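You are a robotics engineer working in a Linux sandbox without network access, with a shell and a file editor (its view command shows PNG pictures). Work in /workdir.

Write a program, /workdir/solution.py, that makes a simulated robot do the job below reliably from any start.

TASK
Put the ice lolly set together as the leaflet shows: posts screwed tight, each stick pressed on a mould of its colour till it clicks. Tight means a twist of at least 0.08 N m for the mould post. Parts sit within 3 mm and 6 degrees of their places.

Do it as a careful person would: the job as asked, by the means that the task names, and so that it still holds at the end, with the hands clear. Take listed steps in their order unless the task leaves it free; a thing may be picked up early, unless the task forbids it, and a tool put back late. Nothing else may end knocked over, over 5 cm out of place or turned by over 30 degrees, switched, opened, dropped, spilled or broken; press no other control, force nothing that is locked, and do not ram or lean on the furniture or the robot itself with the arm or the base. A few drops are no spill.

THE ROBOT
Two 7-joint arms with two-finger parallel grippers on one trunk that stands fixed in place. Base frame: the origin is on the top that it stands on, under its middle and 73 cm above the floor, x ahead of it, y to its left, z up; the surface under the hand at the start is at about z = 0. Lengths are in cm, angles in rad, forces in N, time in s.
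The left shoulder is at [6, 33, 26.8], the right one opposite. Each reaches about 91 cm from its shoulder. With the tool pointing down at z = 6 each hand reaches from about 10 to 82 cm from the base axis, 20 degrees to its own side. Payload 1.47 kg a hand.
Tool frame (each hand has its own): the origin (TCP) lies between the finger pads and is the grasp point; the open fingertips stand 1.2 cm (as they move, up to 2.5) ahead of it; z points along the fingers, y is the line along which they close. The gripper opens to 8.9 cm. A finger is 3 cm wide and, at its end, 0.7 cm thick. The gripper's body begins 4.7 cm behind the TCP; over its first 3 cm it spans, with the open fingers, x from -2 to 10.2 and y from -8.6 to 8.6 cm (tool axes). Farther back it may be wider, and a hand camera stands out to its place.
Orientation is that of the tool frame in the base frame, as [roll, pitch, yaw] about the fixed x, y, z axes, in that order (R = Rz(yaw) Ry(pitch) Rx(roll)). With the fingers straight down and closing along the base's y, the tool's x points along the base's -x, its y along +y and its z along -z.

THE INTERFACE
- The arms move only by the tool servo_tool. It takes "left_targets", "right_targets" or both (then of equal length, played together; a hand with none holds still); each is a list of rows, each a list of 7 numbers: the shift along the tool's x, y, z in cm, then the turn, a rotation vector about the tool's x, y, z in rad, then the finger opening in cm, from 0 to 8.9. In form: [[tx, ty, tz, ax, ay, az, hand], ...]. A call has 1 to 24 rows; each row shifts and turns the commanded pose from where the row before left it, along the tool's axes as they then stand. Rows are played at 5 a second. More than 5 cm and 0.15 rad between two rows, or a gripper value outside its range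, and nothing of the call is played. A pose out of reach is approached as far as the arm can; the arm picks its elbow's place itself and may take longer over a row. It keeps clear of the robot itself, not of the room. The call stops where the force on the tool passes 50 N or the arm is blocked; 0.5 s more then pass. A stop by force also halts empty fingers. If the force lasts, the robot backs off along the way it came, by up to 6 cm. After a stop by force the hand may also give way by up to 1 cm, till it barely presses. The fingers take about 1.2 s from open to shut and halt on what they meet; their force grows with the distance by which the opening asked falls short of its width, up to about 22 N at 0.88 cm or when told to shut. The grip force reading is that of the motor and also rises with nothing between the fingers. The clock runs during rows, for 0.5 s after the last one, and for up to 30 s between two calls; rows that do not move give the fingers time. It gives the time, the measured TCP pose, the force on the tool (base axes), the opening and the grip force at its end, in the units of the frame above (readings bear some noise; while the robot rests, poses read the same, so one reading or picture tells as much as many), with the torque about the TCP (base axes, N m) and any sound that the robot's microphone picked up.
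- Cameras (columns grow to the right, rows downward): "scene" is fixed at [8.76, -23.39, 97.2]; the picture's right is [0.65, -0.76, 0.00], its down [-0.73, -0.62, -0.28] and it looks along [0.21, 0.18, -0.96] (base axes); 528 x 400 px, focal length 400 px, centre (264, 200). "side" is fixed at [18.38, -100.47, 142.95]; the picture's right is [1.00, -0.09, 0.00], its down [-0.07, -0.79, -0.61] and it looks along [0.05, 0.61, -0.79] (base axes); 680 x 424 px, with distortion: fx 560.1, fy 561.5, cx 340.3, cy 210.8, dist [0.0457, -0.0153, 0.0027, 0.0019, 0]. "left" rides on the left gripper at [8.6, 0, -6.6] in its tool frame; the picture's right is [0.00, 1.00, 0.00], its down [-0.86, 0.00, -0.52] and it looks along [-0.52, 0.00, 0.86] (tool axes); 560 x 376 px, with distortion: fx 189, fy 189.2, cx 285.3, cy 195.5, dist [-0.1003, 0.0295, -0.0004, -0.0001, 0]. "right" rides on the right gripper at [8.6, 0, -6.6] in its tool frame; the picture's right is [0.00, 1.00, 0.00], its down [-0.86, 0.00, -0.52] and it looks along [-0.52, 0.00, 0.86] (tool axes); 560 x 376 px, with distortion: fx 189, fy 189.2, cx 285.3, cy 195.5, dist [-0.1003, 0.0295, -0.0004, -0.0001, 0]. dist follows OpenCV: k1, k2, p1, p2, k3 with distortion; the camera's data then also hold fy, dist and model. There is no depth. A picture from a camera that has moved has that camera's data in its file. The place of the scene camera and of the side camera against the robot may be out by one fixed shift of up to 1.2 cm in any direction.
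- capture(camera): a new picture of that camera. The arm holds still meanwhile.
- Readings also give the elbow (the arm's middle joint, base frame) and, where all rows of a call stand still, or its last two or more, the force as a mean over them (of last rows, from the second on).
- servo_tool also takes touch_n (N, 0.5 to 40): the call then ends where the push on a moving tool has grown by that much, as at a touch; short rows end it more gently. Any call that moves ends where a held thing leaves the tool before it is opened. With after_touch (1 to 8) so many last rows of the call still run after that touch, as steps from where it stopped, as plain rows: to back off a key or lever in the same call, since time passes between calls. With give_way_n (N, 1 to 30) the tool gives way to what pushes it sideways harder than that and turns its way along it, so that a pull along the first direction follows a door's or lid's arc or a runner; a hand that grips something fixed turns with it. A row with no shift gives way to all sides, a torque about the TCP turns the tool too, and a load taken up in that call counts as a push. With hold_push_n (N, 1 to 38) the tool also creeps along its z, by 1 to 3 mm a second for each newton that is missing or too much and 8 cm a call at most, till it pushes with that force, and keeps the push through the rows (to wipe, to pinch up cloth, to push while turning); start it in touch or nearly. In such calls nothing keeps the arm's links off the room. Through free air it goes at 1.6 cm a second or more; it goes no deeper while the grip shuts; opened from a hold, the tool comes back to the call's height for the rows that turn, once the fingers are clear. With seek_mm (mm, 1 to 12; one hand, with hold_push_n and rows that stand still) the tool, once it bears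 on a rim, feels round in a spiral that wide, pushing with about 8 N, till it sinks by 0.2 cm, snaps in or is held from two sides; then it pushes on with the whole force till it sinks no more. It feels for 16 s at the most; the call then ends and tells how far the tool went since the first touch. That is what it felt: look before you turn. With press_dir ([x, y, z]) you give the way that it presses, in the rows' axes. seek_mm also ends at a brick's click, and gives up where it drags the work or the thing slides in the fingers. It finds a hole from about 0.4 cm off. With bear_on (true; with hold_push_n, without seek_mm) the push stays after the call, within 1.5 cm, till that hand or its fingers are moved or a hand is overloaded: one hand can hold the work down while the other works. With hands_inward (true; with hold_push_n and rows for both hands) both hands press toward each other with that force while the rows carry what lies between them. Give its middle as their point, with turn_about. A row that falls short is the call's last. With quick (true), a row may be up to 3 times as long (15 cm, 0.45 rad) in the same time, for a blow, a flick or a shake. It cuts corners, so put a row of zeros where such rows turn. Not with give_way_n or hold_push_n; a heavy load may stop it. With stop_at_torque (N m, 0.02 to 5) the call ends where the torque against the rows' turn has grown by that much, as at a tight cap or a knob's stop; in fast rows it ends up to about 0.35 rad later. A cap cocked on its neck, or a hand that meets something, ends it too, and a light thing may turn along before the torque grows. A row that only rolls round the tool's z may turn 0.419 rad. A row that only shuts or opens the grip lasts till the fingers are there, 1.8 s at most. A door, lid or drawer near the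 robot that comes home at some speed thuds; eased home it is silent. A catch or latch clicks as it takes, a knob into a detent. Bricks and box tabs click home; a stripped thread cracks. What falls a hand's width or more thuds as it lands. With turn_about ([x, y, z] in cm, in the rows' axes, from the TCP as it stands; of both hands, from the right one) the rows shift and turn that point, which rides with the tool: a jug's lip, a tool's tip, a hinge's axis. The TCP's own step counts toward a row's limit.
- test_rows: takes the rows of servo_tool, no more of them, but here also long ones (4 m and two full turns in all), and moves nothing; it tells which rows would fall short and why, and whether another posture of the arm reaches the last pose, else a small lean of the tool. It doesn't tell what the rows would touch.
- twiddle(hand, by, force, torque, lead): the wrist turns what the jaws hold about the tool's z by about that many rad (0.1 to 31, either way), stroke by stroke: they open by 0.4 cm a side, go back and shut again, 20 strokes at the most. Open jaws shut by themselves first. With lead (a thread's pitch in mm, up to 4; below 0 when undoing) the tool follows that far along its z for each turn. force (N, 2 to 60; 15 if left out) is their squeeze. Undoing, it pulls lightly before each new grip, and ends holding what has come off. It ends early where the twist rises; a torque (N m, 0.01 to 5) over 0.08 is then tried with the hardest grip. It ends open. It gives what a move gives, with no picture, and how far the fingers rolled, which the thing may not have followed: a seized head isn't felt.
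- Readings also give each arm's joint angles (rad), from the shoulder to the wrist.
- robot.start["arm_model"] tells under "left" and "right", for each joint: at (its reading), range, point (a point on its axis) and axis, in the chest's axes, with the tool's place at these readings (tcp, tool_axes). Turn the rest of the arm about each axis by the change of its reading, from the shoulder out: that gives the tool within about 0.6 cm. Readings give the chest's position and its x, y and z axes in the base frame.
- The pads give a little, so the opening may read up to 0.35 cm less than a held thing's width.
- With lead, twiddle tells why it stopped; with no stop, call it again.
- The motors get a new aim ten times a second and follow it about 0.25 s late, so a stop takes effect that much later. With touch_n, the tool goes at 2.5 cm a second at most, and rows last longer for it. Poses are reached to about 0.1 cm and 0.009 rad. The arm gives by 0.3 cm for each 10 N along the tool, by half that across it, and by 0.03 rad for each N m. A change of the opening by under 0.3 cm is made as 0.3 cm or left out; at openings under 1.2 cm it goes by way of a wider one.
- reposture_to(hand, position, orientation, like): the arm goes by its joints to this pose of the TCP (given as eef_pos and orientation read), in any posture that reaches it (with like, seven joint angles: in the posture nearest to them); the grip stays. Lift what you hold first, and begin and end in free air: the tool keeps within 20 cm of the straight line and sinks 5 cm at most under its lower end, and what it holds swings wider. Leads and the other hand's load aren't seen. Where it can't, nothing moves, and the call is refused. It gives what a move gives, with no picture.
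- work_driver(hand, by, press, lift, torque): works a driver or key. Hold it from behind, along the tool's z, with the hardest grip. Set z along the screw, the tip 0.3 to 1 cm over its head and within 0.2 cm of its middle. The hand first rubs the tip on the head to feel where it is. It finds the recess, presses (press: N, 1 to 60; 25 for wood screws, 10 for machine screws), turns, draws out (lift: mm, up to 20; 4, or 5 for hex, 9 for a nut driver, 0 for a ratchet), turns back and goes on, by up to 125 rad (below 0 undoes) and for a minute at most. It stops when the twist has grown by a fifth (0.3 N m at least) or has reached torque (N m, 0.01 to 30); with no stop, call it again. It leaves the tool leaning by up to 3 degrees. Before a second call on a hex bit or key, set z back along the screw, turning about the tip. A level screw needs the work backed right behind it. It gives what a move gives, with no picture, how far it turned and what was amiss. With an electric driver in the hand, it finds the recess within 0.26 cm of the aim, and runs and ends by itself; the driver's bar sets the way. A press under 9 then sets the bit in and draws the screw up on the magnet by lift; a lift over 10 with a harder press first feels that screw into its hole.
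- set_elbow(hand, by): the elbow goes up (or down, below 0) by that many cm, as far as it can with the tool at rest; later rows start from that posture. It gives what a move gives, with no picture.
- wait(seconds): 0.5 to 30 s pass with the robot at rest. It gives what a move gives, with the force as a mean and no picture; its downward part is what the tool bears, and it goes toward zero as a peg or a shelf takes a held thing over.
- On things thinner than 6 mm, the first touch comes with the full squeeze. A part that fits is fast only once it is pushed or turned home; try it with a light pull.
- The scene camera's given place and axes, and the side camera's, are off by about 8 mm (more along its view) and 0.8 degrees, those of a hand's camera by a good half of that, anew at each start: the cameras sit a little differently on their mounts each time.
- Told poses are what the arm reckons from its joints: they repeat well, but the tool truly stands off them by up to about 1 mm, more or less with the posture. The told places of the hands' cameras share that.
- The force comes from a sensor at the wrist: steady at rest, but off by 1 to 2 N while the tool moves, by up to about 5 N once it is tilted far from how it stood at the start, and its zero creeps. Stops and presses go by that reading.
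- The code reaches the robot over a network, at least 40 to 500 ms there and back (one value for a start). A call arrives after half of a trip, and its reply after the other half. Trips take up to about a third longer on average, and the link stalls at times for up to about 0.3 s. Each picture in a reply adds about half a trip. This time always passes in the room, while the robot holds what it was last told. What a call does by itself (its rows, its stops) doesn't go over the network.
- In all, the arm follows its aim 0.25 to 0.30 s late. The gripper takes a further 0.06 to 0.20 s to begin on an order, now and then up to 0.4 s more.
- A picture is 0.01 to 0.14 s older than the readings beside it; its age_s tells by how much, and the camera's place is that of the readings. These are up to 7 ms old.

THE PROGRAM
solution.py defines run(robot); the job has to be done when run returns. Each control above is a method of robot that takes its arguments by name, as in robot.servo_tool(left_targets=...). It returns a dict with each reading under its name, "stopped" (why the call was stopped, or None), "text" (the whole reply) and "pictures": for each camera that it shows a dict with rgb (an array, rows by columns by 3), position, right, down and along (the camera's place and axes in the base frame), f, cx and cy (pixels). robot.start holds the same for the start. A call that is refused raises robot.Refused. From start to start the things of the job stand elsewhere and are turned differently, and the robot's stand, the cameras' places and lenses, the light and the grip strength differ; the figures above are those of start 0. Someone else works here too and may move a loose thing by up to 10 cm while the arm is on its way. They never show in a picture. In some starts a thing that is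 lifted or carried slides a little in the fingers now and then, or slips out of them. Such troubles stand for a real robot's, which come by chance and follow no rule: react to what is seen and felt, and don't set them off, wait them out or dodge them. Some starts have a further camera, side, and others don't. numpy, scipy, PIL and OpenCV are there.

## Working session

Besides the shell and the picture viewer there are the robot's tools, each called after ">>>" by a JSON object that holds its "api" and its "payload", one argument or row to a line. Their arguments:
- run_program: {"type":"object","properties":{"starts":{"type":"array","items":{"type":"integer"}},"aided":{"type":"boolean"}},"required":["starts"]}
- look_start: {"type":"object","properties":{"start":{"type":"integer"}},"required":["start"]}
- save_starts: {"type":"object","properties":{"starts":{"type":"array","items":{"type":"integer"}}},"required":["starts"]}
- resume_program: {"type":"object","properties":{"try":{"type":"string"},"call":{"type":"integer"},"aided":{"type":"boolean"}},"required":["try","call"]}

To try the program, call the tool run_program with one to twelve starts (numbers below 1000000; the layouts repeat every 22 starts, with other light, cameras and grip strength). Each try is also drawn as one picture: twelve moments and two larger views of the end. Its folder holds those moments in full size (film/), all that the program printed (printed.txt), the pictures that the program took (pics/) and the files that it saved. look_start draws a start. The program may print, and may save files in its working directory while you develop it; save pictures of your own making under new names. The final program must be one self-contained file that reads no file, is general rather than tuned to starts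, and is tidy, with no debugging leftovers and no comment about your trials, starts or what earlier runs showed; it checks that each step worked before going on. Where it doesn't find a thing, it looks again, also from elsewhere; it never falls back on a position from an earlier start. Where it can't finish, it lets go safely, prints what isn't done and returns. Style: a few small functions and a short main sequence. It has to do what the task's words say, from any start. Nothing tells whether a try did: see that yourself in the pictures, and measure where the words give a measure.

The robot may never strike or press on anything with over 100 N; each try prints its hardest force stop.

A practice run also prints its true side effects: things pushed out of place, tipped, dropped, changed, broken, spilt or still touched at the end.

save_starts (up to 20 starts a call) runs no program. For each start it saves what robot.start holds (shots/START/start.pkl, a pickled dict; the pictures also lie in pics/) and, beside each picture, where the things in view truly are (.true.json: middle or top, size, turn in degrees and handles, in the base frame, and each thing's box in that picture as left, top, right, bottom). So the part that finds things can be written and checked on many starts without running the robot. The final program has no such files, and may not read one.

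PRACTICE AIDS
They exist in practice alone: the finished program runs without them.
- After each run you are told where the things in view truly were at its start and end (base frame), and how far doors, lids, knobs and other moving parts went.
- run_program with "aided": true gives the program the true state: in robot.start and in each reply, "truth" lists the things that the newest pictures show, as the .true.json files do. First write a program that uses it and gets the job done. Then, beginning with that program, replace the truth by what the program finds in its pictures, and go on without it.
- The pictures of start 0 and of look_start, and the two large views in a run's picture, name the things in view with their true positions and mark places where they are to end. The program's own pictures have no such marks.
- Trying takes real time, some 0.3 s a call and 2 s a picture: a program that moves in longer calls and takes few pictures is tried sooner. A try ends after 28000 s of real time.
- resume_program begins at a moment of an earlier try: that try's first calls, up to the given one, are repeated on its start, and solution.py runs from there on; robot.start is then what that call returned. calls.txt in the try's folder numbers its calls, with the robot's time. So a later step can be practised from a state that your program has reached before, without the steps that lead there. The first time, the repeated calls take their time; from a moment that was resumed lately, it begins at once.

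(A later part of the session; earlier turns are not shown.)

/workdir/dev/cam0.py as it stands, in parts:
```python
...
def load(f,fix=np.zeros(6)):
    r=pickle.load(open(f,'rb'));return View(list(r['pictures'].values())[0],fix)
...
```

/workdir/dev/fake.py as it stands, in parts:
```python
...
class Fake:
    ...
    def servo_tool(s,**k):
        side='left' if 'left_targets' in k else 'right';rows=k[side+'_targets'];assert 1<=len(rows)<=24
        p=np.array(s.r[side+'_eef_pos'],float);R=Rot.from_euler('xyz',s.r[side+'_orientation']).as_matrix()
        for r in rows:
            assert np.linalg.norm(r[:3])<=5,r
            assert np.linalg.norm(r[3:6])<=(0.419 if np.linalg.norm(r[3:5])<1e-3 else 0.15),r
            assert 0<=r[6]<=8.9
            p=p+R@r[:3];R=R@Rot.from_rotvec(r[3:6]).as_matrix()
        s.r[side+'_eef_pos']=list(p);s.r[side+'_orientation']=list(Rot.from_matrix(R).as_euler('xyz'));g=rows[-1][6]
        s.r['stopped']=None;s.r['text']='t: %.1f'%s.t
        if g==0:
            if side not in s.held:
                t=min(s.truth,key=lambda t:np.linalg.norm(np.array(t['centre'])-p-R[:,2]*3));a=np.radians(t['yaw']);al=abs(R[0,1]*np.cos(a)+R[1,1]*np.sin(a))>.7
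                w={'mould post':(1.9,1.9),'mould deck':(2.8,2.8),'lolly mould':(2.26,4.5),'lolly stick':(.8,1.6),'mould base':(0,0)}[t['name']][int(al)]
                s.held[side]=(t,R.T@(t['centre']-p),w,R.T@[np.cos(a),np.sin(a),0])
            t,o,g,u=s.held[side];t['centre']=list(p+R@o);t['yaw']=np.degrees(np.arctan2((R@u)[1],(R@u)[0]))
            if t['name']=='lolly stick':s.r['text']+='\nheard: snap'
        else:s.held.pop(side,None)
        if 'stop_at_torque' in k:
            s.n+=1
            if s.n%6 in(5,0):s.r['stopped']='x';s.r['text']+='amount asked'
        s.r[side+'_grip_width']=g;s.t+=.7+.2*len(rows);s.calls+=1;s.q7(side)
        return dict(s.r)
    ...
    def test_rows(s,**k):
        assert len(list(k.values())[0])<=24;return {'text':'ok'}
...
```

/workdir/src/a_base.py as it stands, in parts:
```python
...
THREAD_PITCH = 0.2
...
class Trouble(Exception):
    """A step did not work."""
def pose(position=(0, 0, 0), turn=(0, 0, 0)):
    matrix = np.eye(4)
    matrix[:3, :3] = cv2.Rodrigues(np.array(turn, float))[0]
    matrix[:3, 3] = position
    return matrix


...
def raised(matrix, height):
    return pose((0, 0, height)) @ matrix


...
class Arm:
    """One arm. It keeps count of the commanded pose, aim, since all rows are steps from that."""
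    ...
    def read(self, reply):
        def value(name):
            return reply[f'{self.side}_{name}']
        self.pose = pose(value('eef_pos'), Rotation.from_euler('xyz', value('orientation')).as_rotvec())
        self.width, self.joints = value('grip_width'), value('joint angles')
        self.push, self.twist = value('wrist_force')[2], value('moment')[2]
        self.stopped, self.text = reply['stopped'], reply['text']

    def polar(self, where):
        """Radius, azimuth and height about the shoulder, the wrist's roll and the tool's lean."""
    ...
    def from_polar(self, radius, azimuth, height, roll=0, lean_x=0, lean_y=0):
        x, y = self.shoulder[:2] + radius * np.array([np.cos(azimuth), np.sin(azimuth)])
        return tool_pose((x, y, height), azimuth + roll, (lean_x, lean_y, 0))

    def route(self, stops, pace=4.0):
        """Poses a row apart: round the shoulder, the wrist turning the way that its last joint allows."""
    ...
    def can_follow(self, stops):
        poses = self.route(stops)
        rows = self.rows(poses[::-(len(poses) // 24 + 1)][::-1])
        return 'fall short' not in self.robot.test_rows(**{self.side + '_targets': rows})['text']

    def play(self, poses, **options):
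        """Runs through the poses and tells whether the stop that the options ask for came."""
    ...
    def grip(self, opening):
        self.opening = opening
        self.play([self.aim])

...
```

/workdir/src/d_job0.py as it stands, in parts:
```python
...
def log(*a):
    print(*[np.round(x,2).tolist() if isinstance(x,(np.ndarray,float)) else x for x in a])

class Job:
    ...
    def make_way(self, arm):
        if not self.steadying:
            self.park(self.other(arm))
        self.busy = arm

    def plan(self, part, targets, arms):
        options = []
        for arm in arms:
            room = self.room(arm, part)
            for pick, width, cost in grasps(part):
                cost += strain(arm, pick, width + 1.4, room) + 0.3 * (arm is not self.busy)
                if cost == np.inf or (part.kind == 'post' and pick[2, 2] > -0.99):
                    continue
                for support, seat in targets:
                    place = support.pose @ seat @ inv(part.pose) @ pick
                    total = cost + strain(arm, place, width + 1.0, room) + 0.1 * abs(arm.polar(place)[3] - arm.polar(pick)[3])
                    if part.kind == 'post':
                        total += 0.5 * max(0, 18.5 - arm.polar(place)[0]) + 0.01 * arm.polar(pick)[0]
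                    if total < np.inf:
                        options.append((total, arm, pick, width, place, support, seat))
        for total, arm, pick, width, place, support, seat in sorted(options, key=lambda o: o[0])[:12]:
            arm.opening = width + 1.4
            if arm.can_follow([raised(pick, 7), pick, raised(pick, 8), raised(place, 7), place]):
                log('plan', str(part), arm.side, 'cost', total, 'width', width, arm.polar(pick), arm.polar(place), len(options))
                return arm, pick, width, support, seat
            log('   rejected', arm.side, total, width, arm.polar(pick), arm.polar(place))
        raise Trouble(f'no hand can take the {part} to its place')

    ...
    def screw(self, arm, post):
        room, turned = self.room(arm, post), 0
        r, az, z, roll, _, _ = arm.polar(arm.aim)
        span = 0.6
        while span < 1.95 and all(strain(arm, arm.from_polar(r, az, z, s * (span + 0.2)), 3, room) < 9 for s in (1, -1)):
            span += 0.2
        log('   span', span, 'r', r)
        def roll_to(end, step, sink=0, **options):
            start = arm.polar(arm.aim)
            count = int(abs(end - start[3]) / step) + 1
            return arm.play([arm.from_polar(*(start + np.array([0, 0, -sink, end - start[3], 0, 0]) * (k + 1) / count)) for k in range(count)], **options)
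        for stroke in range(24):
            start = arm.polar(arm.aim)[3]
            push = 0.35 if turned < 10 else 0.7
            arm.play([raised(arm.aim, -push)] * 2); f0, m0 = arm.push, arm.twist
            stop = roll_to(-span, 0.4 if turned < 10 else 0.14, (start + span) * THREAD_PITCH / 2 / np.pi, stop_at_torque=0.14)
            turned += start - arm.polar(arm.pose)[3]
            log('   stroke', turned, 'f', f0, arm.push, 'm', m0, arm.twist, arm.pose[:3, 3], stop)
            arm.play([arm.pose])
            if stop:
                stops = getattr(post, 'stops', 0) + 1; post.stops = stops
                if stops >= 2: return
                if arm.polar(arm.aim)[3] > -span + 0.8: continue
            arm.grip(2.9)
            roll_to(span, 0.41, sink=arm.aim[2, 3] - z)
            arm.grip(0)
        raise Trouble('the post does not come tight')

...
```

>>> {"api": "run_program", "payload": {
  "starts": [1,12],
  "aided": true
}}

```text
start 1: the program ran to its end; ended at 484 s after 333 calls; force stops 0; side effects: none; picture: runs/019_start1/film.png
truly, at the start (base frame, cm): mould base middle [29.6, -0.7, 1.0], turned -88.0 degrees; mould deck middle [43.0, -1.0, 2.2], turned -90.0 degrees; lolly mould middle [15.8, 18.5, 4.8], turned -93.0 degrees; lolly mould middle [22.3, 27.2, 4.8], turned -93.0 degrees; lolly mould middle [16.3, 27.5, 4.8], turned -93.0 degrees; lolly mould middle [27.8, 17.8, 4.8], turned -93.0 degrees; lolly mould middle [28.3, 26.8, 4.8], turned -93.0 degrees; lolly mould middle [21.8, 18.2, 4.8], turned -93.0 degrees; mould post middle [34.7, 25.7, 3.7], turned 90.0 degrees; mould post middle [43.7, -19.3, 3.7], turned 122.0 degrees; lolly stick middle [30.3, -18.5, 5.9], turned -71.0 degrees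; lolly stick middle [27.6, -29.0, 5.9], turned -71.0 degrees; lolly stick middle [33.2, -27.0, 5.9], turned -71.0 degrees; lolly stick middle [18.9, -22.5, 5.9], turned -71.0 degrees; lolly stick middle [21.9, -31.0, 5.9], turned -71.0 degrees; lolly stick middle [24.6, -20.5, 5.9], turned -71.0 degrees
truly, at the end (base frame, cm): mould base middle [31.8, -1.0, 1.0], turned -81.0 degrees; mould deck middle [31.8, -1.0, 7.2], turned -81.0 degrees; lolly mould middle [33.4, 4.9, 5.6], turned -81.0 degrees; lolly mould middle [28.4, 4.1, 5.6], turned -81.0 degrees; lolly mould middle [16.3, 27.5, 4.8], turned -93.0 degrees; lolly mould middle [29.2, -1.5, 5.6], turned -82.0 degrees; lolly mould middle [35.1, -6.2, 5.6], turned -82.0 degrees; lolly mould middle [30.1, -6.9, 5.6], turned -81.0 degrees; mould post middle [30.3, 8.8, 4.5], turned 39.0 degrees; mould post middle [33.3, -10.8, 4.5], turned 160.0 degrees; lolly stick middle [28.5, 4.2, 9.3], turned -80.0 degrees; lolly stick middle [33.4, 5.0, 9.3], turned -82.0 degrees; lolly stick middle [33.2, -27.0, 5.9], turned -71.0 degrees; lolly stick middle [29.2, -1.3, 9.3], turned -82.0 degrees; lolly stick middle [35.1, -6.1, 9.3], turned -82.0 degrees; lolly stick middle [30.1, -6.8, 9.3], turned -81.0 degrees
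width 2.3 [53.58, 1.27, 9.64, 0.25, 0.0, -0.0] [35.23, 0.83, 10.44, 0.9, 0.0, -0.0] 297
   gripped 2.26 0.3 [-0.02, -0.02, 0.07]
   in hand 2.26 shift [0.02, 0.12, -0.07] tilt 0
   seat True -0.05
t t: 318.1 purple mould
plan purple mould right cost 0.14 width 2.3 [63.82, 1.21, 9.64, 0.3, 0.0, -0.0] [39.57, 0.75, 10.44, 0.98, 0.0, -0.0] 110
   gripped 2.26 1.4 [-0.09, 0.01, 0.05]
   in hand 2.26 shift [0.01, 0.09, -0.06] tilt 0
   seat True 0.04
t t: 338.8 yellow mould
plan yellow mould right cost 0.04 width 2.3 [55.28, 1.17, 9.64, 0.35, 0.0, -0.0] [39.1, 0.94, 10.44, 0.79, 0.0, -0.0] 120
   gripped 2.26 0.4 [-0.01, -0.05, 0.03]
   in hand 2.26 shift [0.04, 0.11, -0.01] tilt 1
   seat True 0.01
steady True [34.0, -0.78, 9.32, 2.51, -0.89, -0.14] [-0.283, -0.389, -0.529, 1.988, -0.192, 1.497, -0.782]
   held True 0.07 8.8 [0.223, -0.274, 0.265, 2.936, 1.799, 0.77, 0.62]
t t: 372.0 purple stick
plan purple stick right cost 0.38 width 0.8 [16.03, 0.13, 9.63, 1.78, 0.0, -0.0] [39.64, 0.74, 13.03, 0.98, 0.0, -0.0] 84
   gripped 0.81 0.2 [-0.08, 0.0, 0.1]
   in hand 0.81 shift [-0.01, 0.07, -0.07] tilt 1
   pressed 8.9 0.03 ['heard: snap'] [1.662, -0.152, -0.913, 2.443, -0.157, 0.805, -0.862]
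t t: 394.6 yellow stick
plan yellow stick right cost 0.04 width 0.8 [16.63, 0.68, 9.63, 1.22, 0.0, -0.0] [39.16, 0.94, 13.03, 0.79, 0.0, -0.0] 38
   gripped 0.81 0.6 [-0.1, 0.04, 0.09]
   in hand 0.81 shift [0.0, 0.12, 0.02] tilt 0
   pressed 7.1 -0.06 ['heard: snap'] [2.033, -0.229, -1.087, 2.454, -0.269, 0.82, -0.585]
t t: 414.1 orange stick
plan orange stick right cost 0.09 width 0.8 [21.97, 0.18, 9.63, -1.42, 0.0, -0.0] [46.85, 0.94, 13.03, -2.36, 0.0, -0.0] 55
   gripped 0.81 0.6 [-0.15, 0.02, 0.1]
   in hand 0.81 shift [-0.0, -0.1, 0.03] tilt 0
   pressed 5.9 -0.06 ['heard: snap'] [0.972, 0.126, -0.03, 2.185, 0.014, 0.834, 2.353]
t t: 438.4 purple stick
plan purple stick right cost 0.04 width 0.8 [22.41, 0.59, 9.63, -1.83, 0.0, -0.0] [35.5, 0.82, 13.03, -2.24, 0.0, -0.0] 62
   gripped 0.81 0.4 [-0.13, -0.03, 0.11]
   in hand 0.81 shift [0.05, -0.17, 0.0] tilt 1
   pressed 6.8 0.01 ['heard: snap'] [0.953, -0.225, -0.131, 2.574, -0.026, 0.806, 2.255]
t t: 457.8 orange stick
plan orange stick right cost 0.19 width 0.8 [28.3, 0.54, 9.63, -1.78, 0.0, -0.0] [43.34, 1.03, 13.03, -2.44, 0.0, -0.0] 29
   gripped 0.81 0.6 [-0.04, -0.07, 0.04]
   in hand 0.81 shift [-0.01, -0.11, -0.04] tilt 1
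   pressed 7.1 0.03 ['heard: snap'] [1.002, 0.026, 0.019, 2.311, 0.016, 0.817, 2.416]

start 12: the program ran to its end; ended at 596 s after 338 calls; force stops 0; side effects: none; picture: runs/019_start12/film.png
truly, at the start (base frame, cm): mould base middle [23.2, -33.7, 1.0], turned -60.0 degrees; mould deck middle [41.5, -29.2, 2.2], turned -92.0 degrees; lolly mould middle [15.6, -6.2, 4.8], turned -99.0 degrees; lolly mould middle [23.0, 1.7, 4.8], turned -99.0 degrees; lolly mould middle [17.0, 2.6, 4.8], turned -99.0 degrees; lolly mould middle [27.4, -8.2, 4.8], turned -99.0 degrees; lolly mould middle [28.9, 0.7, 4.8], turned -99.0 degrees; lolly mould middle [21.5, -7.2, 4.8], turned -99.0 degrees; mould post middle [43.9, -14.0, 3.7], turned 89.0 degrees; mould post middle [41.6, -46.2, 3.7], turned 59.0 degrees; lolly stick middle [23.1, -53.7, 5.9], turned -84.0 degrees; lolly stick middle [18.1, -63.2, 5.9], turned -84.0 degrees; lolly stick middle [24.0, -62.6, 5.9], turned -84.0 degrees; lolly stick middle [11.2, -54.9, 5.9], turned -84.0 degrees; lolly stick middle [12.1, -63.8, 5.9], turned -84.0 degrees; lolly stick middle [17.1, -54.3, 5.9], turned -84.0 degrees
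truly, at the end (base frame, cm): mould base middle [29.0, -32.8, 1.0], turned -64.0 degrees; mould deck middle [29.1, -32.8, 7.2], turned -64.0 degrees; lolly mould middle [24.3, -28.9, 5.6], turned 118.0 degrees; lolly mould middle [29.0, -26.6, 5.6], turned -63.0 degrees; lolly mould middle [26.7, -33.9, 5.6], turned 116.0 degrees; lolly mould middle [31.5, -31.7, 5.6], turned -65.0 degrees; lolly mould middle [33.9, -36.6, 5.6], turned 115.0 degrees; lolly mould middle [29.3, -39.1, 5.6], turned 116.0 degrees; mould post middle [33.4, -41.7, 4.5], turned 66.0 degrees; mould post middle [24.7, -23.9, 4.5], turned 118.0 degrees; lolly stick middle [24.3, -29.0, 9.3], turned -65.0 degrees; lolly stick middle [29.0, -26.7, 9.3], turned -63.0 degrees; lolly stick middle [31.6, -31.8, 9.3], turned -64.0 degrees; lolly stick middle [26.7, -34.0, 9.3], turned -64.0 degrees; lolly stick middle [33.9, -36.6, 9.3], turned -68.0 degrees; lolly stick middle [29.3, -39.2, 9.3], turned -65.0 degrees
.0] [27.94, -0.13, 10.44, -0.98, 0.0, -0.0] 44
   gripped 2.23 -0.2 [-0.06, -0.01, -0.04]
   DIFF over_mould mould by [0.02, 0.07, 0.25] yaw 0.67 tilt 0
   in hand 2.23 shift [-0.06, -0.05, -0.25] tilt 0
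   seat True 0.06
steady True [59.6, -1.26, 9.32, -3.0, -0.81, -0.39] [-0.042, -0.487, -0.698, 2.007, -0.3, 1.517, 0.78]
   held True 0.01 4.4 [3.06, -1.576, -1.674, 2.276, -2.513, 1.145, -1.831]
t t: 445.5 yellow stick
plan yellow stick right cost 0.39 width 0.8 [22.51, -1.34, 9.63, -0.13, 0.0, -0.0] [20.58, -0.05, 13.03, -1.07, 0.0, -0.0] 84
   gripped 0.81 -0.1 [-0.05, -0.02, 0.08]
   in hand 0.81 shift [-0.0, 0.03, -0.02] tilt 0
   pressed 6.3 -0.04 ['heard: snap'] [0.524, -1.084, -0.635, 3.002, -0.602, 1.197, 1.555]
t t: 468.1 purple stick
plan purple stick right cost 0.05 width 0.8 [24.02, -1.09, 9.63, -0.38, 0.0, -0.0] [23.88, -0.25, 13.03, -0.86, 0.0, -0.0] 126
   gripped 0.81 0.1 [-0.01, -0.04, 0.02]
   in hand 0.81 shift [-0.05, 0.04, 0.02] tilt 0
   pressed 7.1 -0.06 ['heard: snap'] [0.555, -1.011, -0.846, 2.89, -0.761, 1.192, 1.48]
t t: 489.6 orange stick
plan orange stick right cost 0.08 width 0.8 [26.85, -0.88, 9.63, -0.59, 0.0, -0.0] [18.66, 0.22, 13.03, -1.34, 0.0, -0.0] 61
   gripped 0.81 -0.5 [-0.07, -0.06, 0.06]
   in hand 0.81 shift [-0.07, 0.0, -0.04] tilt 0
   pressed 9.1 0.03 ['heard: snap'] [0.553, -1.108, -0.396, 3.065, -0.386, 1.183, 1.639]
t t: 511.6 purple stick
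plan purple stick right cost 0.09 width 0.8 [31.4, -1.38, 9.63, -0.09, 0.0, -0.0] [28.04, -0.13, 13.03, -0.98, 0.0, -0.0] 67
   gripped 0.81 0.1 [-0.04, -0.06, 0.02]
   in hand 0.81 shift [0.07, -0.0, -0.04] tilt 0
   pressed 9.9 0.04 ['heard: snap'] [0.613, -0.693, -0.773, 2.793, -0.574, 0.972, 1.438]
t t: 537.0 orange stick
plan orange stick right cost 0.11 width 0.8 [32.53, -1.19, 9.63, -0.28, 0.0, -0.0] [23.75, 0.27, 13.03, -1.39, 0.0, -0.0] 34
   gripped 0.81 0.0 [-0.03, -0.03, 0.07]
   in hand 0.81 shift [0.01, -0.05, -0.08] tilt 0
   pressed 9.3 0.07 ['heard: snap'] [0.651, -0.794, -0.424, 2.939, -0.365, 0.981, 1.669]
t t: 560.2 yellow stick
plan yellow stick right cost 0.07 width 0.8 [34.64, -1.02, 9.63, -0.44, 0.0, -0.0] [25.37, 0.05, 13.03, -1.17, 0.0, -0.0] 59
   gripped 0.81 0.0 [-0.01, 0.04, 0.14]
   DIFF over_stick stick by [-0.0, 0.04, -0.36] yaw 0.06 tilt 0
   in hand 0.81 shift [-0.04, -0.01, 0.36] tilt 0
   pressed 8.1 -0.03 ['heard: snap'] [0.494, -0.724, -0.471, 2.882, -0.38, 0.962, 1.477]
   DIFF done_stick stick by [0.26, -0.14, 0.0] yaw 0.0 tilt 0
```

```bash
cd /workdir; head -60 runs/019_start1/printed.txt | cut -c1-200; echo; head -50 runs/019_start12/printed.txt | cut -c1-200
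```

```text
['base', 'deck', 'mould', 'mould', 'mould', 'mould', 'mould', 'mould', 'post', 'post', 'stick', 'stick', 'stick', 'stick', 'stick', 'stick']
t t: 66.5 post
   rejected left 0.62 1.9 [29.61, -0.25, 6.5, 1.82, 0.0, -0.0] [49.74, -1.07, 7.35, 1.63, 0.0, -0.0]
   rejected left 0.62 1.9 [29.61, -0.25, 6.5, 2.34, 0.0, -0.0] [49.74, -1.07, 7.35, 2.15, 0.0, -0.0]
   rejected left 0.62 1.9 [29.61, -0.25, 6.5, -1.85, 0.0, -0.0] [49.74, -1.07, 7.35, -2.04, 0.0, -0.0]
   rejected left 0.62 1.9 [29.61, -0.25, 6.5, -1.32, 0.0, -0.0] [49.74, -1.07, 7.35, -1.51, 0.0, -0.0]
   rejected left 0.62 1.9 [29.61, -0.25, 6.5, -0.27, 0.0, -0.0] [49.74, -1.07, 7.35, -0.47, 0.0, -0.0]
   rejected left 0.62 1.9 [29.61, -0.25, 6.5, 0.25, 0.0, -0.0] [49.74, -1.07, 7.35, 0.06, 0.0, -0.0]
   rejected left 0.62 1.9 [29.61, -0.25, 6.5, 0.77, 0.0, -0.0] [49.74, -1.07, 7.35, 0.58, 0.0, -0.0]
   rejected left 0.62 1.9 [29.61, -0.25, 6.5, 1.3, 0.0, -0.0] [49.74, -1.07, 7.35, 1.1, 0.0, -0.0]
   rejected left 0.62 1.9 [29.61, -0.25, 6.5, -0.8, 0.0, -0.0] [49.74, -1.07, 7.35, -0.99, 0.0, -0.0]
plan post left cost 0.64 width 1.9 [29.61, -0.25, 6.5, 2.34, 0.0, -0.0] [33.28, -0.8, 7.35, 1.88, 0.0, -0.0] 288
   gripped 1.89 0.2 [-0.03, -0.04, 0.09]
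   in hand 1.89 shift [-0.03, -0.05, -0.03] tilt 1
   touch 1.07
   seek 0.42 stopped in row 4 (left hand): it sank and bears again, or is held from two sides; the commanded pose is now the measured one
   span 2.0 r 33.41
   stroke 3.89 f 6.9 6.1 m -0.02 0.02 [29.38, 8.95, 7.71] False
   stroke 7.88 f 7.3 6.6 m -0.01 0.02 [29.48, 8.89, 7.75] False
   stroke 11.88 f 7.6 6.8 m -0.01 0.01 [29.63, 8.82, 7.72] False
   stroke 15.87 f 16.0 13.9 m -0.02 0.02 [29.79, 8.67, 7.76] False
   stroke 18.77 f 16.0 0.9 m -0.01 -0.03 [30.04, 8.58, 7.9] True
   stroke 18.84 f 14.9 -0.1 m -0.03 -0.02 [30.21, 8.39, 7.86] True
   DIFF done_post base by [1.6, -0.8, 0.05] yaw 4.0 tilt 0
t t: 150.2 post
plan post right cost 0.73 width 1.9 [40.11, 0.35, 6.5, -0.84, 0.0, -0.0] [34.02, 0.69, 7.3, -0.59, 0.0, -0.0] 144
   gripped 1.89 1.2 [-0.0, -0.01, 0.01]
   in hand 1.89 shift [-0.06, 0.0, -0.02] tilt 0
   touch 0.45
   span 2.0 r 34.13
   stroke 1.41 f 7.2 8.0 m 0.01 0.01 [32.35, -11.3, 7.7] False
   stroke 5.4 f 8.4 6.5 m -0.01 0.0 [32.46, -11.22, 7.6] False
   stroke 9.4 f 7.2 7.2 m -0.01 0.01 [32.52, -11.19, 7.57] False
   stroke 13.39 f 7.8 6.8 m 0.01 0.01 [32.63, -11.12, 7.62] False
   stroke 17.38 f 13.9 11.7 m 0.0 0.0 [32.82, -11.11, 7.61] False
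   stroke 18.76 f 16.8 1.5 m 0.0 -0.04 [32.93, -11.04, 7.8] True
   stroke 18.87 f 16.6 0.8 m 0.03 -0.01 [33.04, -10.84, 7.75] True
   DIFF done_post base by [0.3, 0.3, 0.05] yaw 3.0 tilt 0
t t: 234.0 deck
plan deck right cost 0.0 width 2.9 [48.92, 0.71, 3.47, 0.86, 0.0, -0.0] [40.76, 0.89, 8.47, 0.83, 0.0, -0.0] 4
   gripped 2.81 0.7 [0.02, -0.04, 0.04]
   in hand 2.81 shift [0.01, 0.08, -0.05] tilt 0
   seat True 0.05
t t: 250.8 yellow mould
   rejected right 0.07 2.3 [61.37, 1.4, 9.64, 0.12, 0.0, -0.0] [38.96, 0.94, 10.44, 0.79, 0.0, -0.0]
   rejected right 0.08 2.3 [61.37, 1.4, 9.64, 0.12, 0.0, -0.0] [42.8, 0.86, 10.44, 0.87, 0.0, -0.0]
   rejected right 0.24 2.3 [61.37, 1.4, 9.64, 0.12, 0.0, -0.0] [42.8, 0.86, 10.44, -2.27, 0.0, -0.0]
   rejected right 0.25 2.3 [61.37, 1.4, 9.64, 0.12, 0.0, -0.0] [38.96, 0.94, 10.44, -2.36, 0.0, -0.0]
   rejected right 0.42 2.3 [61.2, 1.4, 9.87, 0.12, 0.17, -0.01] [38.84, 0.94, 10.67, 0.79, 0.17, 0.03]
   rejected right 0.42 2.3 [61.2, 1.4, 9.87, 0.12, 0.17, -0.01] [42.69, 0.85, 10.67, 0.88, 0.17, 0.03]
   rejected right 0.57 4.5 [61.37, 1.4, 9.48, -1.45, 0.0, -0.0] [38.96, 0.94, 10.28, -0.78, 0.0, -0.0]
   rejected right 0.58 4.5 [61.37, 1.4, 9.48, -1.45, 0.0, -0.0] [42.8, 0.86, 10.28, -0.7, 0.0, -0.0]
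   rejected right 0.59 2.3 [61.2, 1.4, 9.87, 0.12, 0.17, -0.01] [42.91, 0.86, 10.67, -2.27, -0.17, -0.03]
   rejected right 0.6 2.3 [61.2, 1.4, 9.87, 0.12, 0.17, -0.01] [39.08, 0.94, 10.67, -2.36, -0.17, -0.03]
   rejected right 0.77 2.3 [61.03, 1.4, 10.01, 0.12, 0.35, -0.02] [38.72, 0.94, 10.81, 0.79, 0.34, 0.05]
   rejected right 0.77 2.3 [61.03, 1.4, 10.01, 0.12, 0.35, -0.02] [42.58, 0.85, 10.81, 0.88, 0.34, 0.05]
TROUBLE yellow mould no hand can take the yellow mould to its place
t: 250.8
left_eef_pos: [28.17, 63.89, 35.94]
left_orientation: [3.14, 0.0, -0.017]

['base', 'deck', 'mould', 'mould', 'mould', 'mould', 'mould', 'mould', 'post', 'post', 'stick', 'stick', 'stick', 'stick', 'stick', 'stick']
t t: 72.2 post
plan post right cost 0.46 width 1.9 [42.4, 0.46, 6.5, 1.09, 0.0, -0.0] [24.01, -0.4, 7.35, 1.44, 0.0, -0.0] 180
   gripped 1.89 0.1 [0.04, -0.01, 0.07]
   in hand 1.89 shift [0.02, 0.02, -0.02] tilt 0
   touch 0.44
   span 2.0 r 23.96
   stroke 3.44 f 7.4 6.5 m 0.01 0.02 [28.32, -42.43, 7.7] False
   stroke 7.43 f 7.7 5.2 m 0.01 0.01 [28.57, -42.58, 7.69] False
   stroke 11.43 f 8.0 7.3 m 0.01 0.02 [28.73, -42.65, 7.67] False
   stroke 15.43 f 18.6 9.5 m 0.0 0.02 [28.99, -42.78, 7.67] False
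   stroke 19.42 f 13.5 8.1 m 0.01 0.22 [29.24, -42.86, 7.62] False
   stroke 19.44 f 13.4 -0.1 m 0.04 0.01 [29.53, -43.03, 8.01] True
   stroke 19.51 f 14.5 -0.1 m 0.01 0.0 [29.72, -43.16, 7.97] True
   DIFF done_post base by [3.4, -0.2, 0.05] yaw -11.0 tilt 0
t t: 160.1 post
plan post right cost 0.39 width 1.9 [37.97, -0.36, 6.5, 1.91, 0.0, -0.0] [19.33, 0.45, 7.3, 1.97, 0.0, -0.0] 66
   gripped 1.89 0.0 [-0.01, -0.03, 0.05]
   in hand 1.89 shift [-0.12, 0.03, 0.01] tilt 0
   touch 0.94
   seek 0.42 None
   span 2.0 r 19.4
   stroke 3.91 f 17.3 16.0 m -0.02 0.02 [23.63, -24.27, 7.68] False
   stroke 7.89 f 9.6 6.6 m -0.02 0.01 [23.69, -24.21, 7.34] False
   stroke 11.86 f 9.1 7.0 m 0.0 0.02 [23.78, -24.2, 7.37] False
   stroke 15.83 f 20.2 16.0 m -0.01 0.01 [23.97, -24.16, 7.36] False
   stroke 18.71 f 17.9 1.2 m -0.01 -0.02 [24.01, -24.02, 7.47] True
   stroke 18.79 f 18.3 0.0 m -0.04 -0.01 [24.28, -23.94, 7.41] True
   DIFF done_post base by [2.1, 1.1, 0.05] yaw 7.0 tilt 0
t t: 255.5 deck
plan deck right cost 0.06 width 2.9 [35.7, 0.11, 3.47, -1.71, 0.0, -0.0] [22.7, 0.01, 8.47, -1.13, 0.0, -0.0] 2
   gripped 2.79 0.2 [-0.11, -0.02, 0.01]
   in hand 2.79 shift [0.02, -0.02, 0.02] tilt 0
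   seat True -0.03
t t: 275.4 orange mould
plan orange mould right cost 0.15 width 2.3 [28.47, 1.23, 9.64, 0.19, 0.0, -0.0] [18.37, 0.22, 10.44, -1.34, 0.0, -0.0] 181
   gripped 2.23 0.1 [0.08, -0.01, 0.04]
   in hand 2.23 shift [-0.08, -0.02, 0.04] tilt 1
   seat True -0.04
t t: 302.0 purple mould
plan purple mould right cost 0.12 width 2.3 [30.1, 1.03, 9.64, 0.38, 0.0, -0.0] [23.68, -0.25, 10.44, -0.86, 0.0, -0.0] 147
   gripped 2.23 0.1 [0.07, -0.07, 0.02]
   in hand 2.23 shift [-0.06, -0.09, -0.01] tilt 1
   seat True -0.05
t t: 328.4 yellow mould
plan yellow mould right cost 0.12 width 2.3 [37.26, 1.27, 9.64, 0.14, 0.0, -0.0] [20.48, -0.05, 10.44, -1.07, 0.0, -0.0] 131
   gripped 2.29 0.1 [0.06, -0.03, -0.03]
   in hand 2.23 shift [0.01, 0.04, -0.16] tilt 0
   seat True -0.14
t t: 355.1 yellow mould
```

View /workdir/runs/019_start12/film.png

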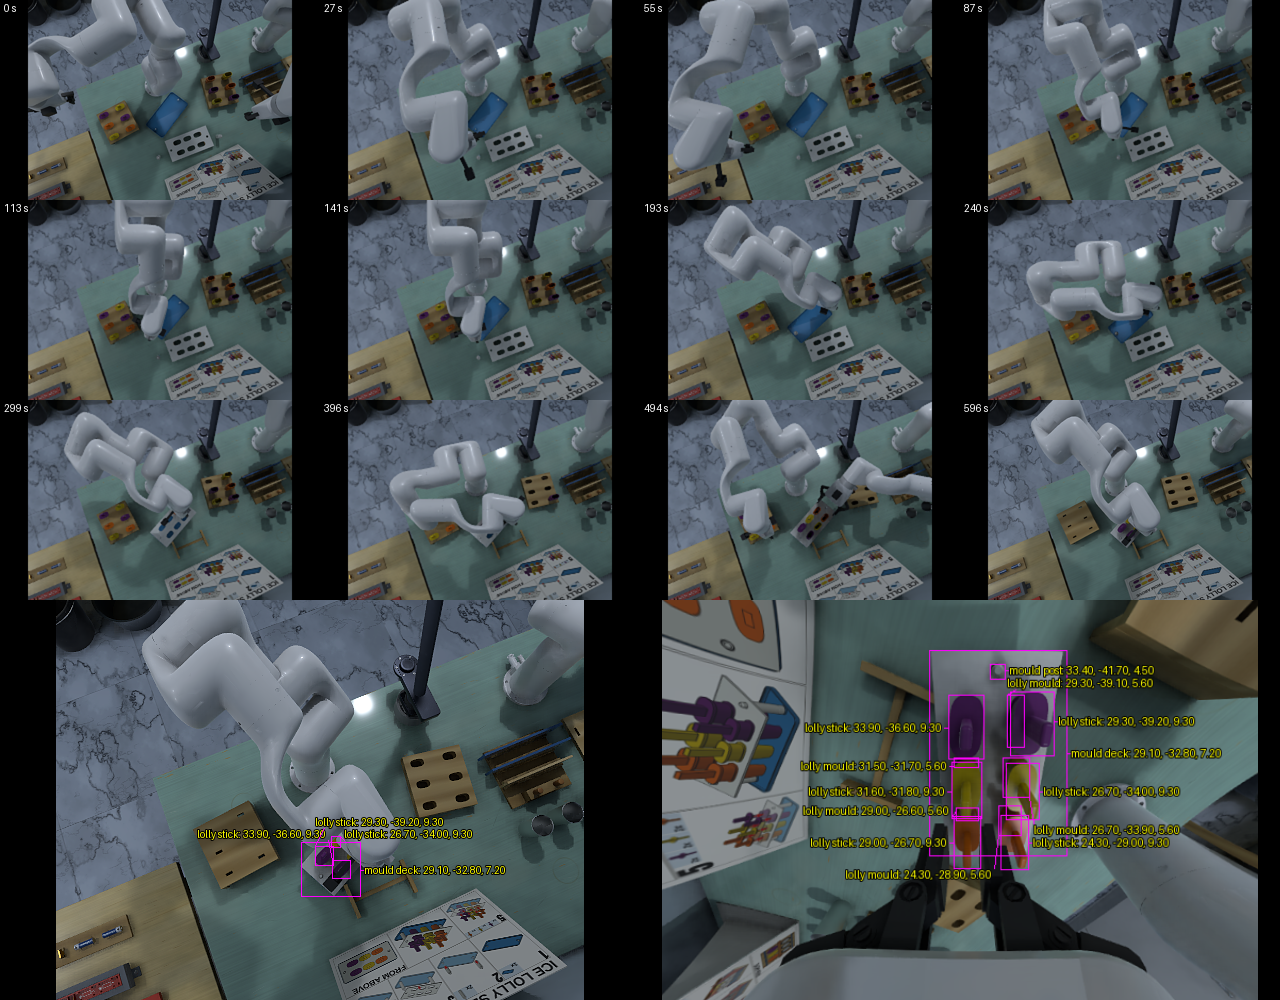

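```bash
cd /workdir && python3 - <<'E'
s=open('src/d_job0.py').read()
s=s.replace("""    print(*[np.round(x,2).tolist() if isinstance(x,(np.ndarray,float)) else x for x in a])""",
"""    with open('log.txt','a') as f: print(*[np.round(x,2).tolist() if isinstance(x,(np.ndarray,float)) else x for x in a],file=f)
_read=Arm.read
def read2(self,reply):
    _read(self,reply)
    for l in reply['text'].split('\\n'):
        if 'heard' in l: log('   HEARD',reply['t'],l)
Arm.read=read2
_cf=Arm.can_follow
def cf2(self,stops):
    poses = self.route(stops)
    rows = self.rows(poses[::-(len(poses) // 24 + 1)][::-1])
    t=self.robot.test_rows(**{self.side + '_targets': rows})['text']
    if 'fall short' in t: log('   TEST',len(rows),t[:300].replace('\\n',' '))
    return 'fall short' not in t
Arm.can_follow=cf2""")
old=s[s.index("        for total, arm, pick, width, place, support, seat in sorted(options"):s.index("        raise Trouble(f'no hand can take")]
new='''        refused = set()
        for total, arm, pick, width, place, support, seat in sorted(options, key=lambda o: o[0]):
            if id(pick) in refused or len(refused) > 40:
                continue
            self.make_way(arm)
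            arm.opening = width + 1.4
            if not arm.can_follow([raised(pick, 8), pick]):
                refused.add(id(pick))
            elif arm.can_follow([raised(pick, 8), raised(place, 7), place]):
                log('plan', str(part), arm.side, 'cost', total, 'width', width, arm.polar(pick), arm.polar(place), len(options))
                return arm, pick, width, support, seat
            else:
                refused.add(id(place))
            log('   rejected', arm.side, total, width, arm.polar(pick), arm.polar(place))
'''
s=s.replace(old,new)
old=s[s.index("        def roll_to(end"):s.index("        raise Trouble('the post does not come tight')")]
new='''        def at(roll, depth=0):
            return arm.from_polar(r, az, z - depth - turned * THREAD_PITCH / 2 / np.pi, roll)
        def rolls(end, step):
            start = arm.polar(arm.aim)[3]
            return np.linspace(start, end, int(abs(end - start) / step) + 2)[1:]
        stops = 0
        for stroke in range(30):
            start = arm.polar(arm.aim)[3]
            near = turned > 15.9
            end = -span if near else max(-span, start - (16 - turned))
            push = 0.7 if near else 0.35
            arm.play([at(start, push)] * 2); f0, m0 = arm.push, arm.twist
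            stop = arm.play([at(a, push) for a in rolls(end, 0.1 if near else 0.4)], stop_at_torque=0.14)
            now = arm.polar(arm.pose)[3]
            turned += start - now
            log('   stroke', turned, 'f', f0, arm.push, 'm', m0, arm.twist, arm.pose[:3, 3], stop)
            stops += stop
            if stops >= 2: return
            if now > -span + 0.6: continue
            arm.play([at(now)])
            arm.grip(2.9)
            arm.play([at(a) for a in rolls(span, 0.41)])
            arm.grip(0)
'''
s=s.replace(old,new)
s=s.replace("        r, az, z, roll, _, _ = arm.polar(arm.aim)\n        span","        r, az, z, roll, _, _ = arm.polar(arm.aim)\n        r, az = arm.polar(arm.pose)[:2]\n        span")
open('src/d_job0.py','w').write(s)
E
cat src/a_base.py src/c_plan.py src/d_job0.py > solution.py; sed -i "s/s.r\['stopped'\]=None;s.r\['text'\]='t: %.1f'%s.t/s.r['stopped']=None;s.r['text']='t: %.1f'%s.t;s.r['t']=s.t/" dev/fake.py; rm -f /tmp/fk/log.txt; python3 dev/fake.py 1 12| tail -4; head -20 /tmp/fk/log.txt;  python3 - <<'E'
import pickle,numpy as np
s=pickle.load(open('/workdir/shots/1/start.pkl','rb'))
print(s['arm_model']['left']['range'])
E
```

```text
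===== 1
sim 469.2 calls 244 cpu 1.9061322212219238
===== 12
sim 500.3999999999999 calls 254 cpu 1.989713191986084
['base', 'deck', 'mould', 'mould', 'mould', 'mould', 'mould', 'mould', 'post', 'post', 'stick', 'stick', 'stick', 'stick', 'stick', 'stick']
t t: 54.7 post
plan post left cost 0.62 width 1.9 [29.61, -0.25, 6.5, 1.82, 0.0, -0.0] [49.74, -1.07, 7.35, 1.63, 0.0, -0.0] 288
   gripped 1.9 0.0 [0.0, -0.0, -0.0]
   in hand 1.9 shift [-0.0, -0.0, 0.0] tilt 0
   touch -0.2
   span 2.0 r 49.74
   stroke 3.63 f 0.0 0.0 m 0.0 0.0 [29.95, -10.59, 6.75] False
   stroke 7.63 f 0.0 0.0 m 0.0 0.0 [29.95, -10.59, 6.63] False
   stroke 11.63 f 0.0 0.0 m 0.0 0.0 [29.95, -10.59, 6.51] False
   stroke 15.63 f 0.0 0.0 m 0.0 0.0 [29.95, -10.59, 6.38] False
   stroke 16.0 f 0.0 0.0 m 0.0 0.0 [29.95, -10.59, 6.25] True
   stroke 18.35 f 0.0 0.0 m 0.0 0.0 [29.95, -10.59, 5.89] True
   DIFF done_post post by [-0.0, -0.0, -1.41] yaw 0.0 tilt 0
t t: 124.8 post
plan post right cost 0.72 width 1.9 [40.11, 0.35, 6.5, 1.78, 0.0, -0.0] [48.18, 1.07, 7.3, 1.59, 0.0, -0.0] 144
   gripped 1.9 0.0 [0.0, -0.0, -0.0]
   in hand 1.9 shift [0.0, 0.0, 0.0] tilt 0
   touch -0.2
   span 2.0 r 48.18
[[-3.05433, 3.05433], [-2.02458, 2.05949], [-3.05433, 3.05433], [-0.05236, 3.15905], [-3.05433, 3.05433], [-1.65806, 3.10669], [-3.05433, 3.05433]]
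```

```bash
cd /workdir && sed -i 's/for stroke in range(30):/for stroke in range(int(14 \/ span) + 5):/' src/d_job0.py && cat src/a_base.py src/c_plan.py src/d_job0.py > solution.py; python3 dev/fake.py 13 | tail -1
```

```text
sim 472.9999999999998 calls 248 cpu 1.9528696537017822
```

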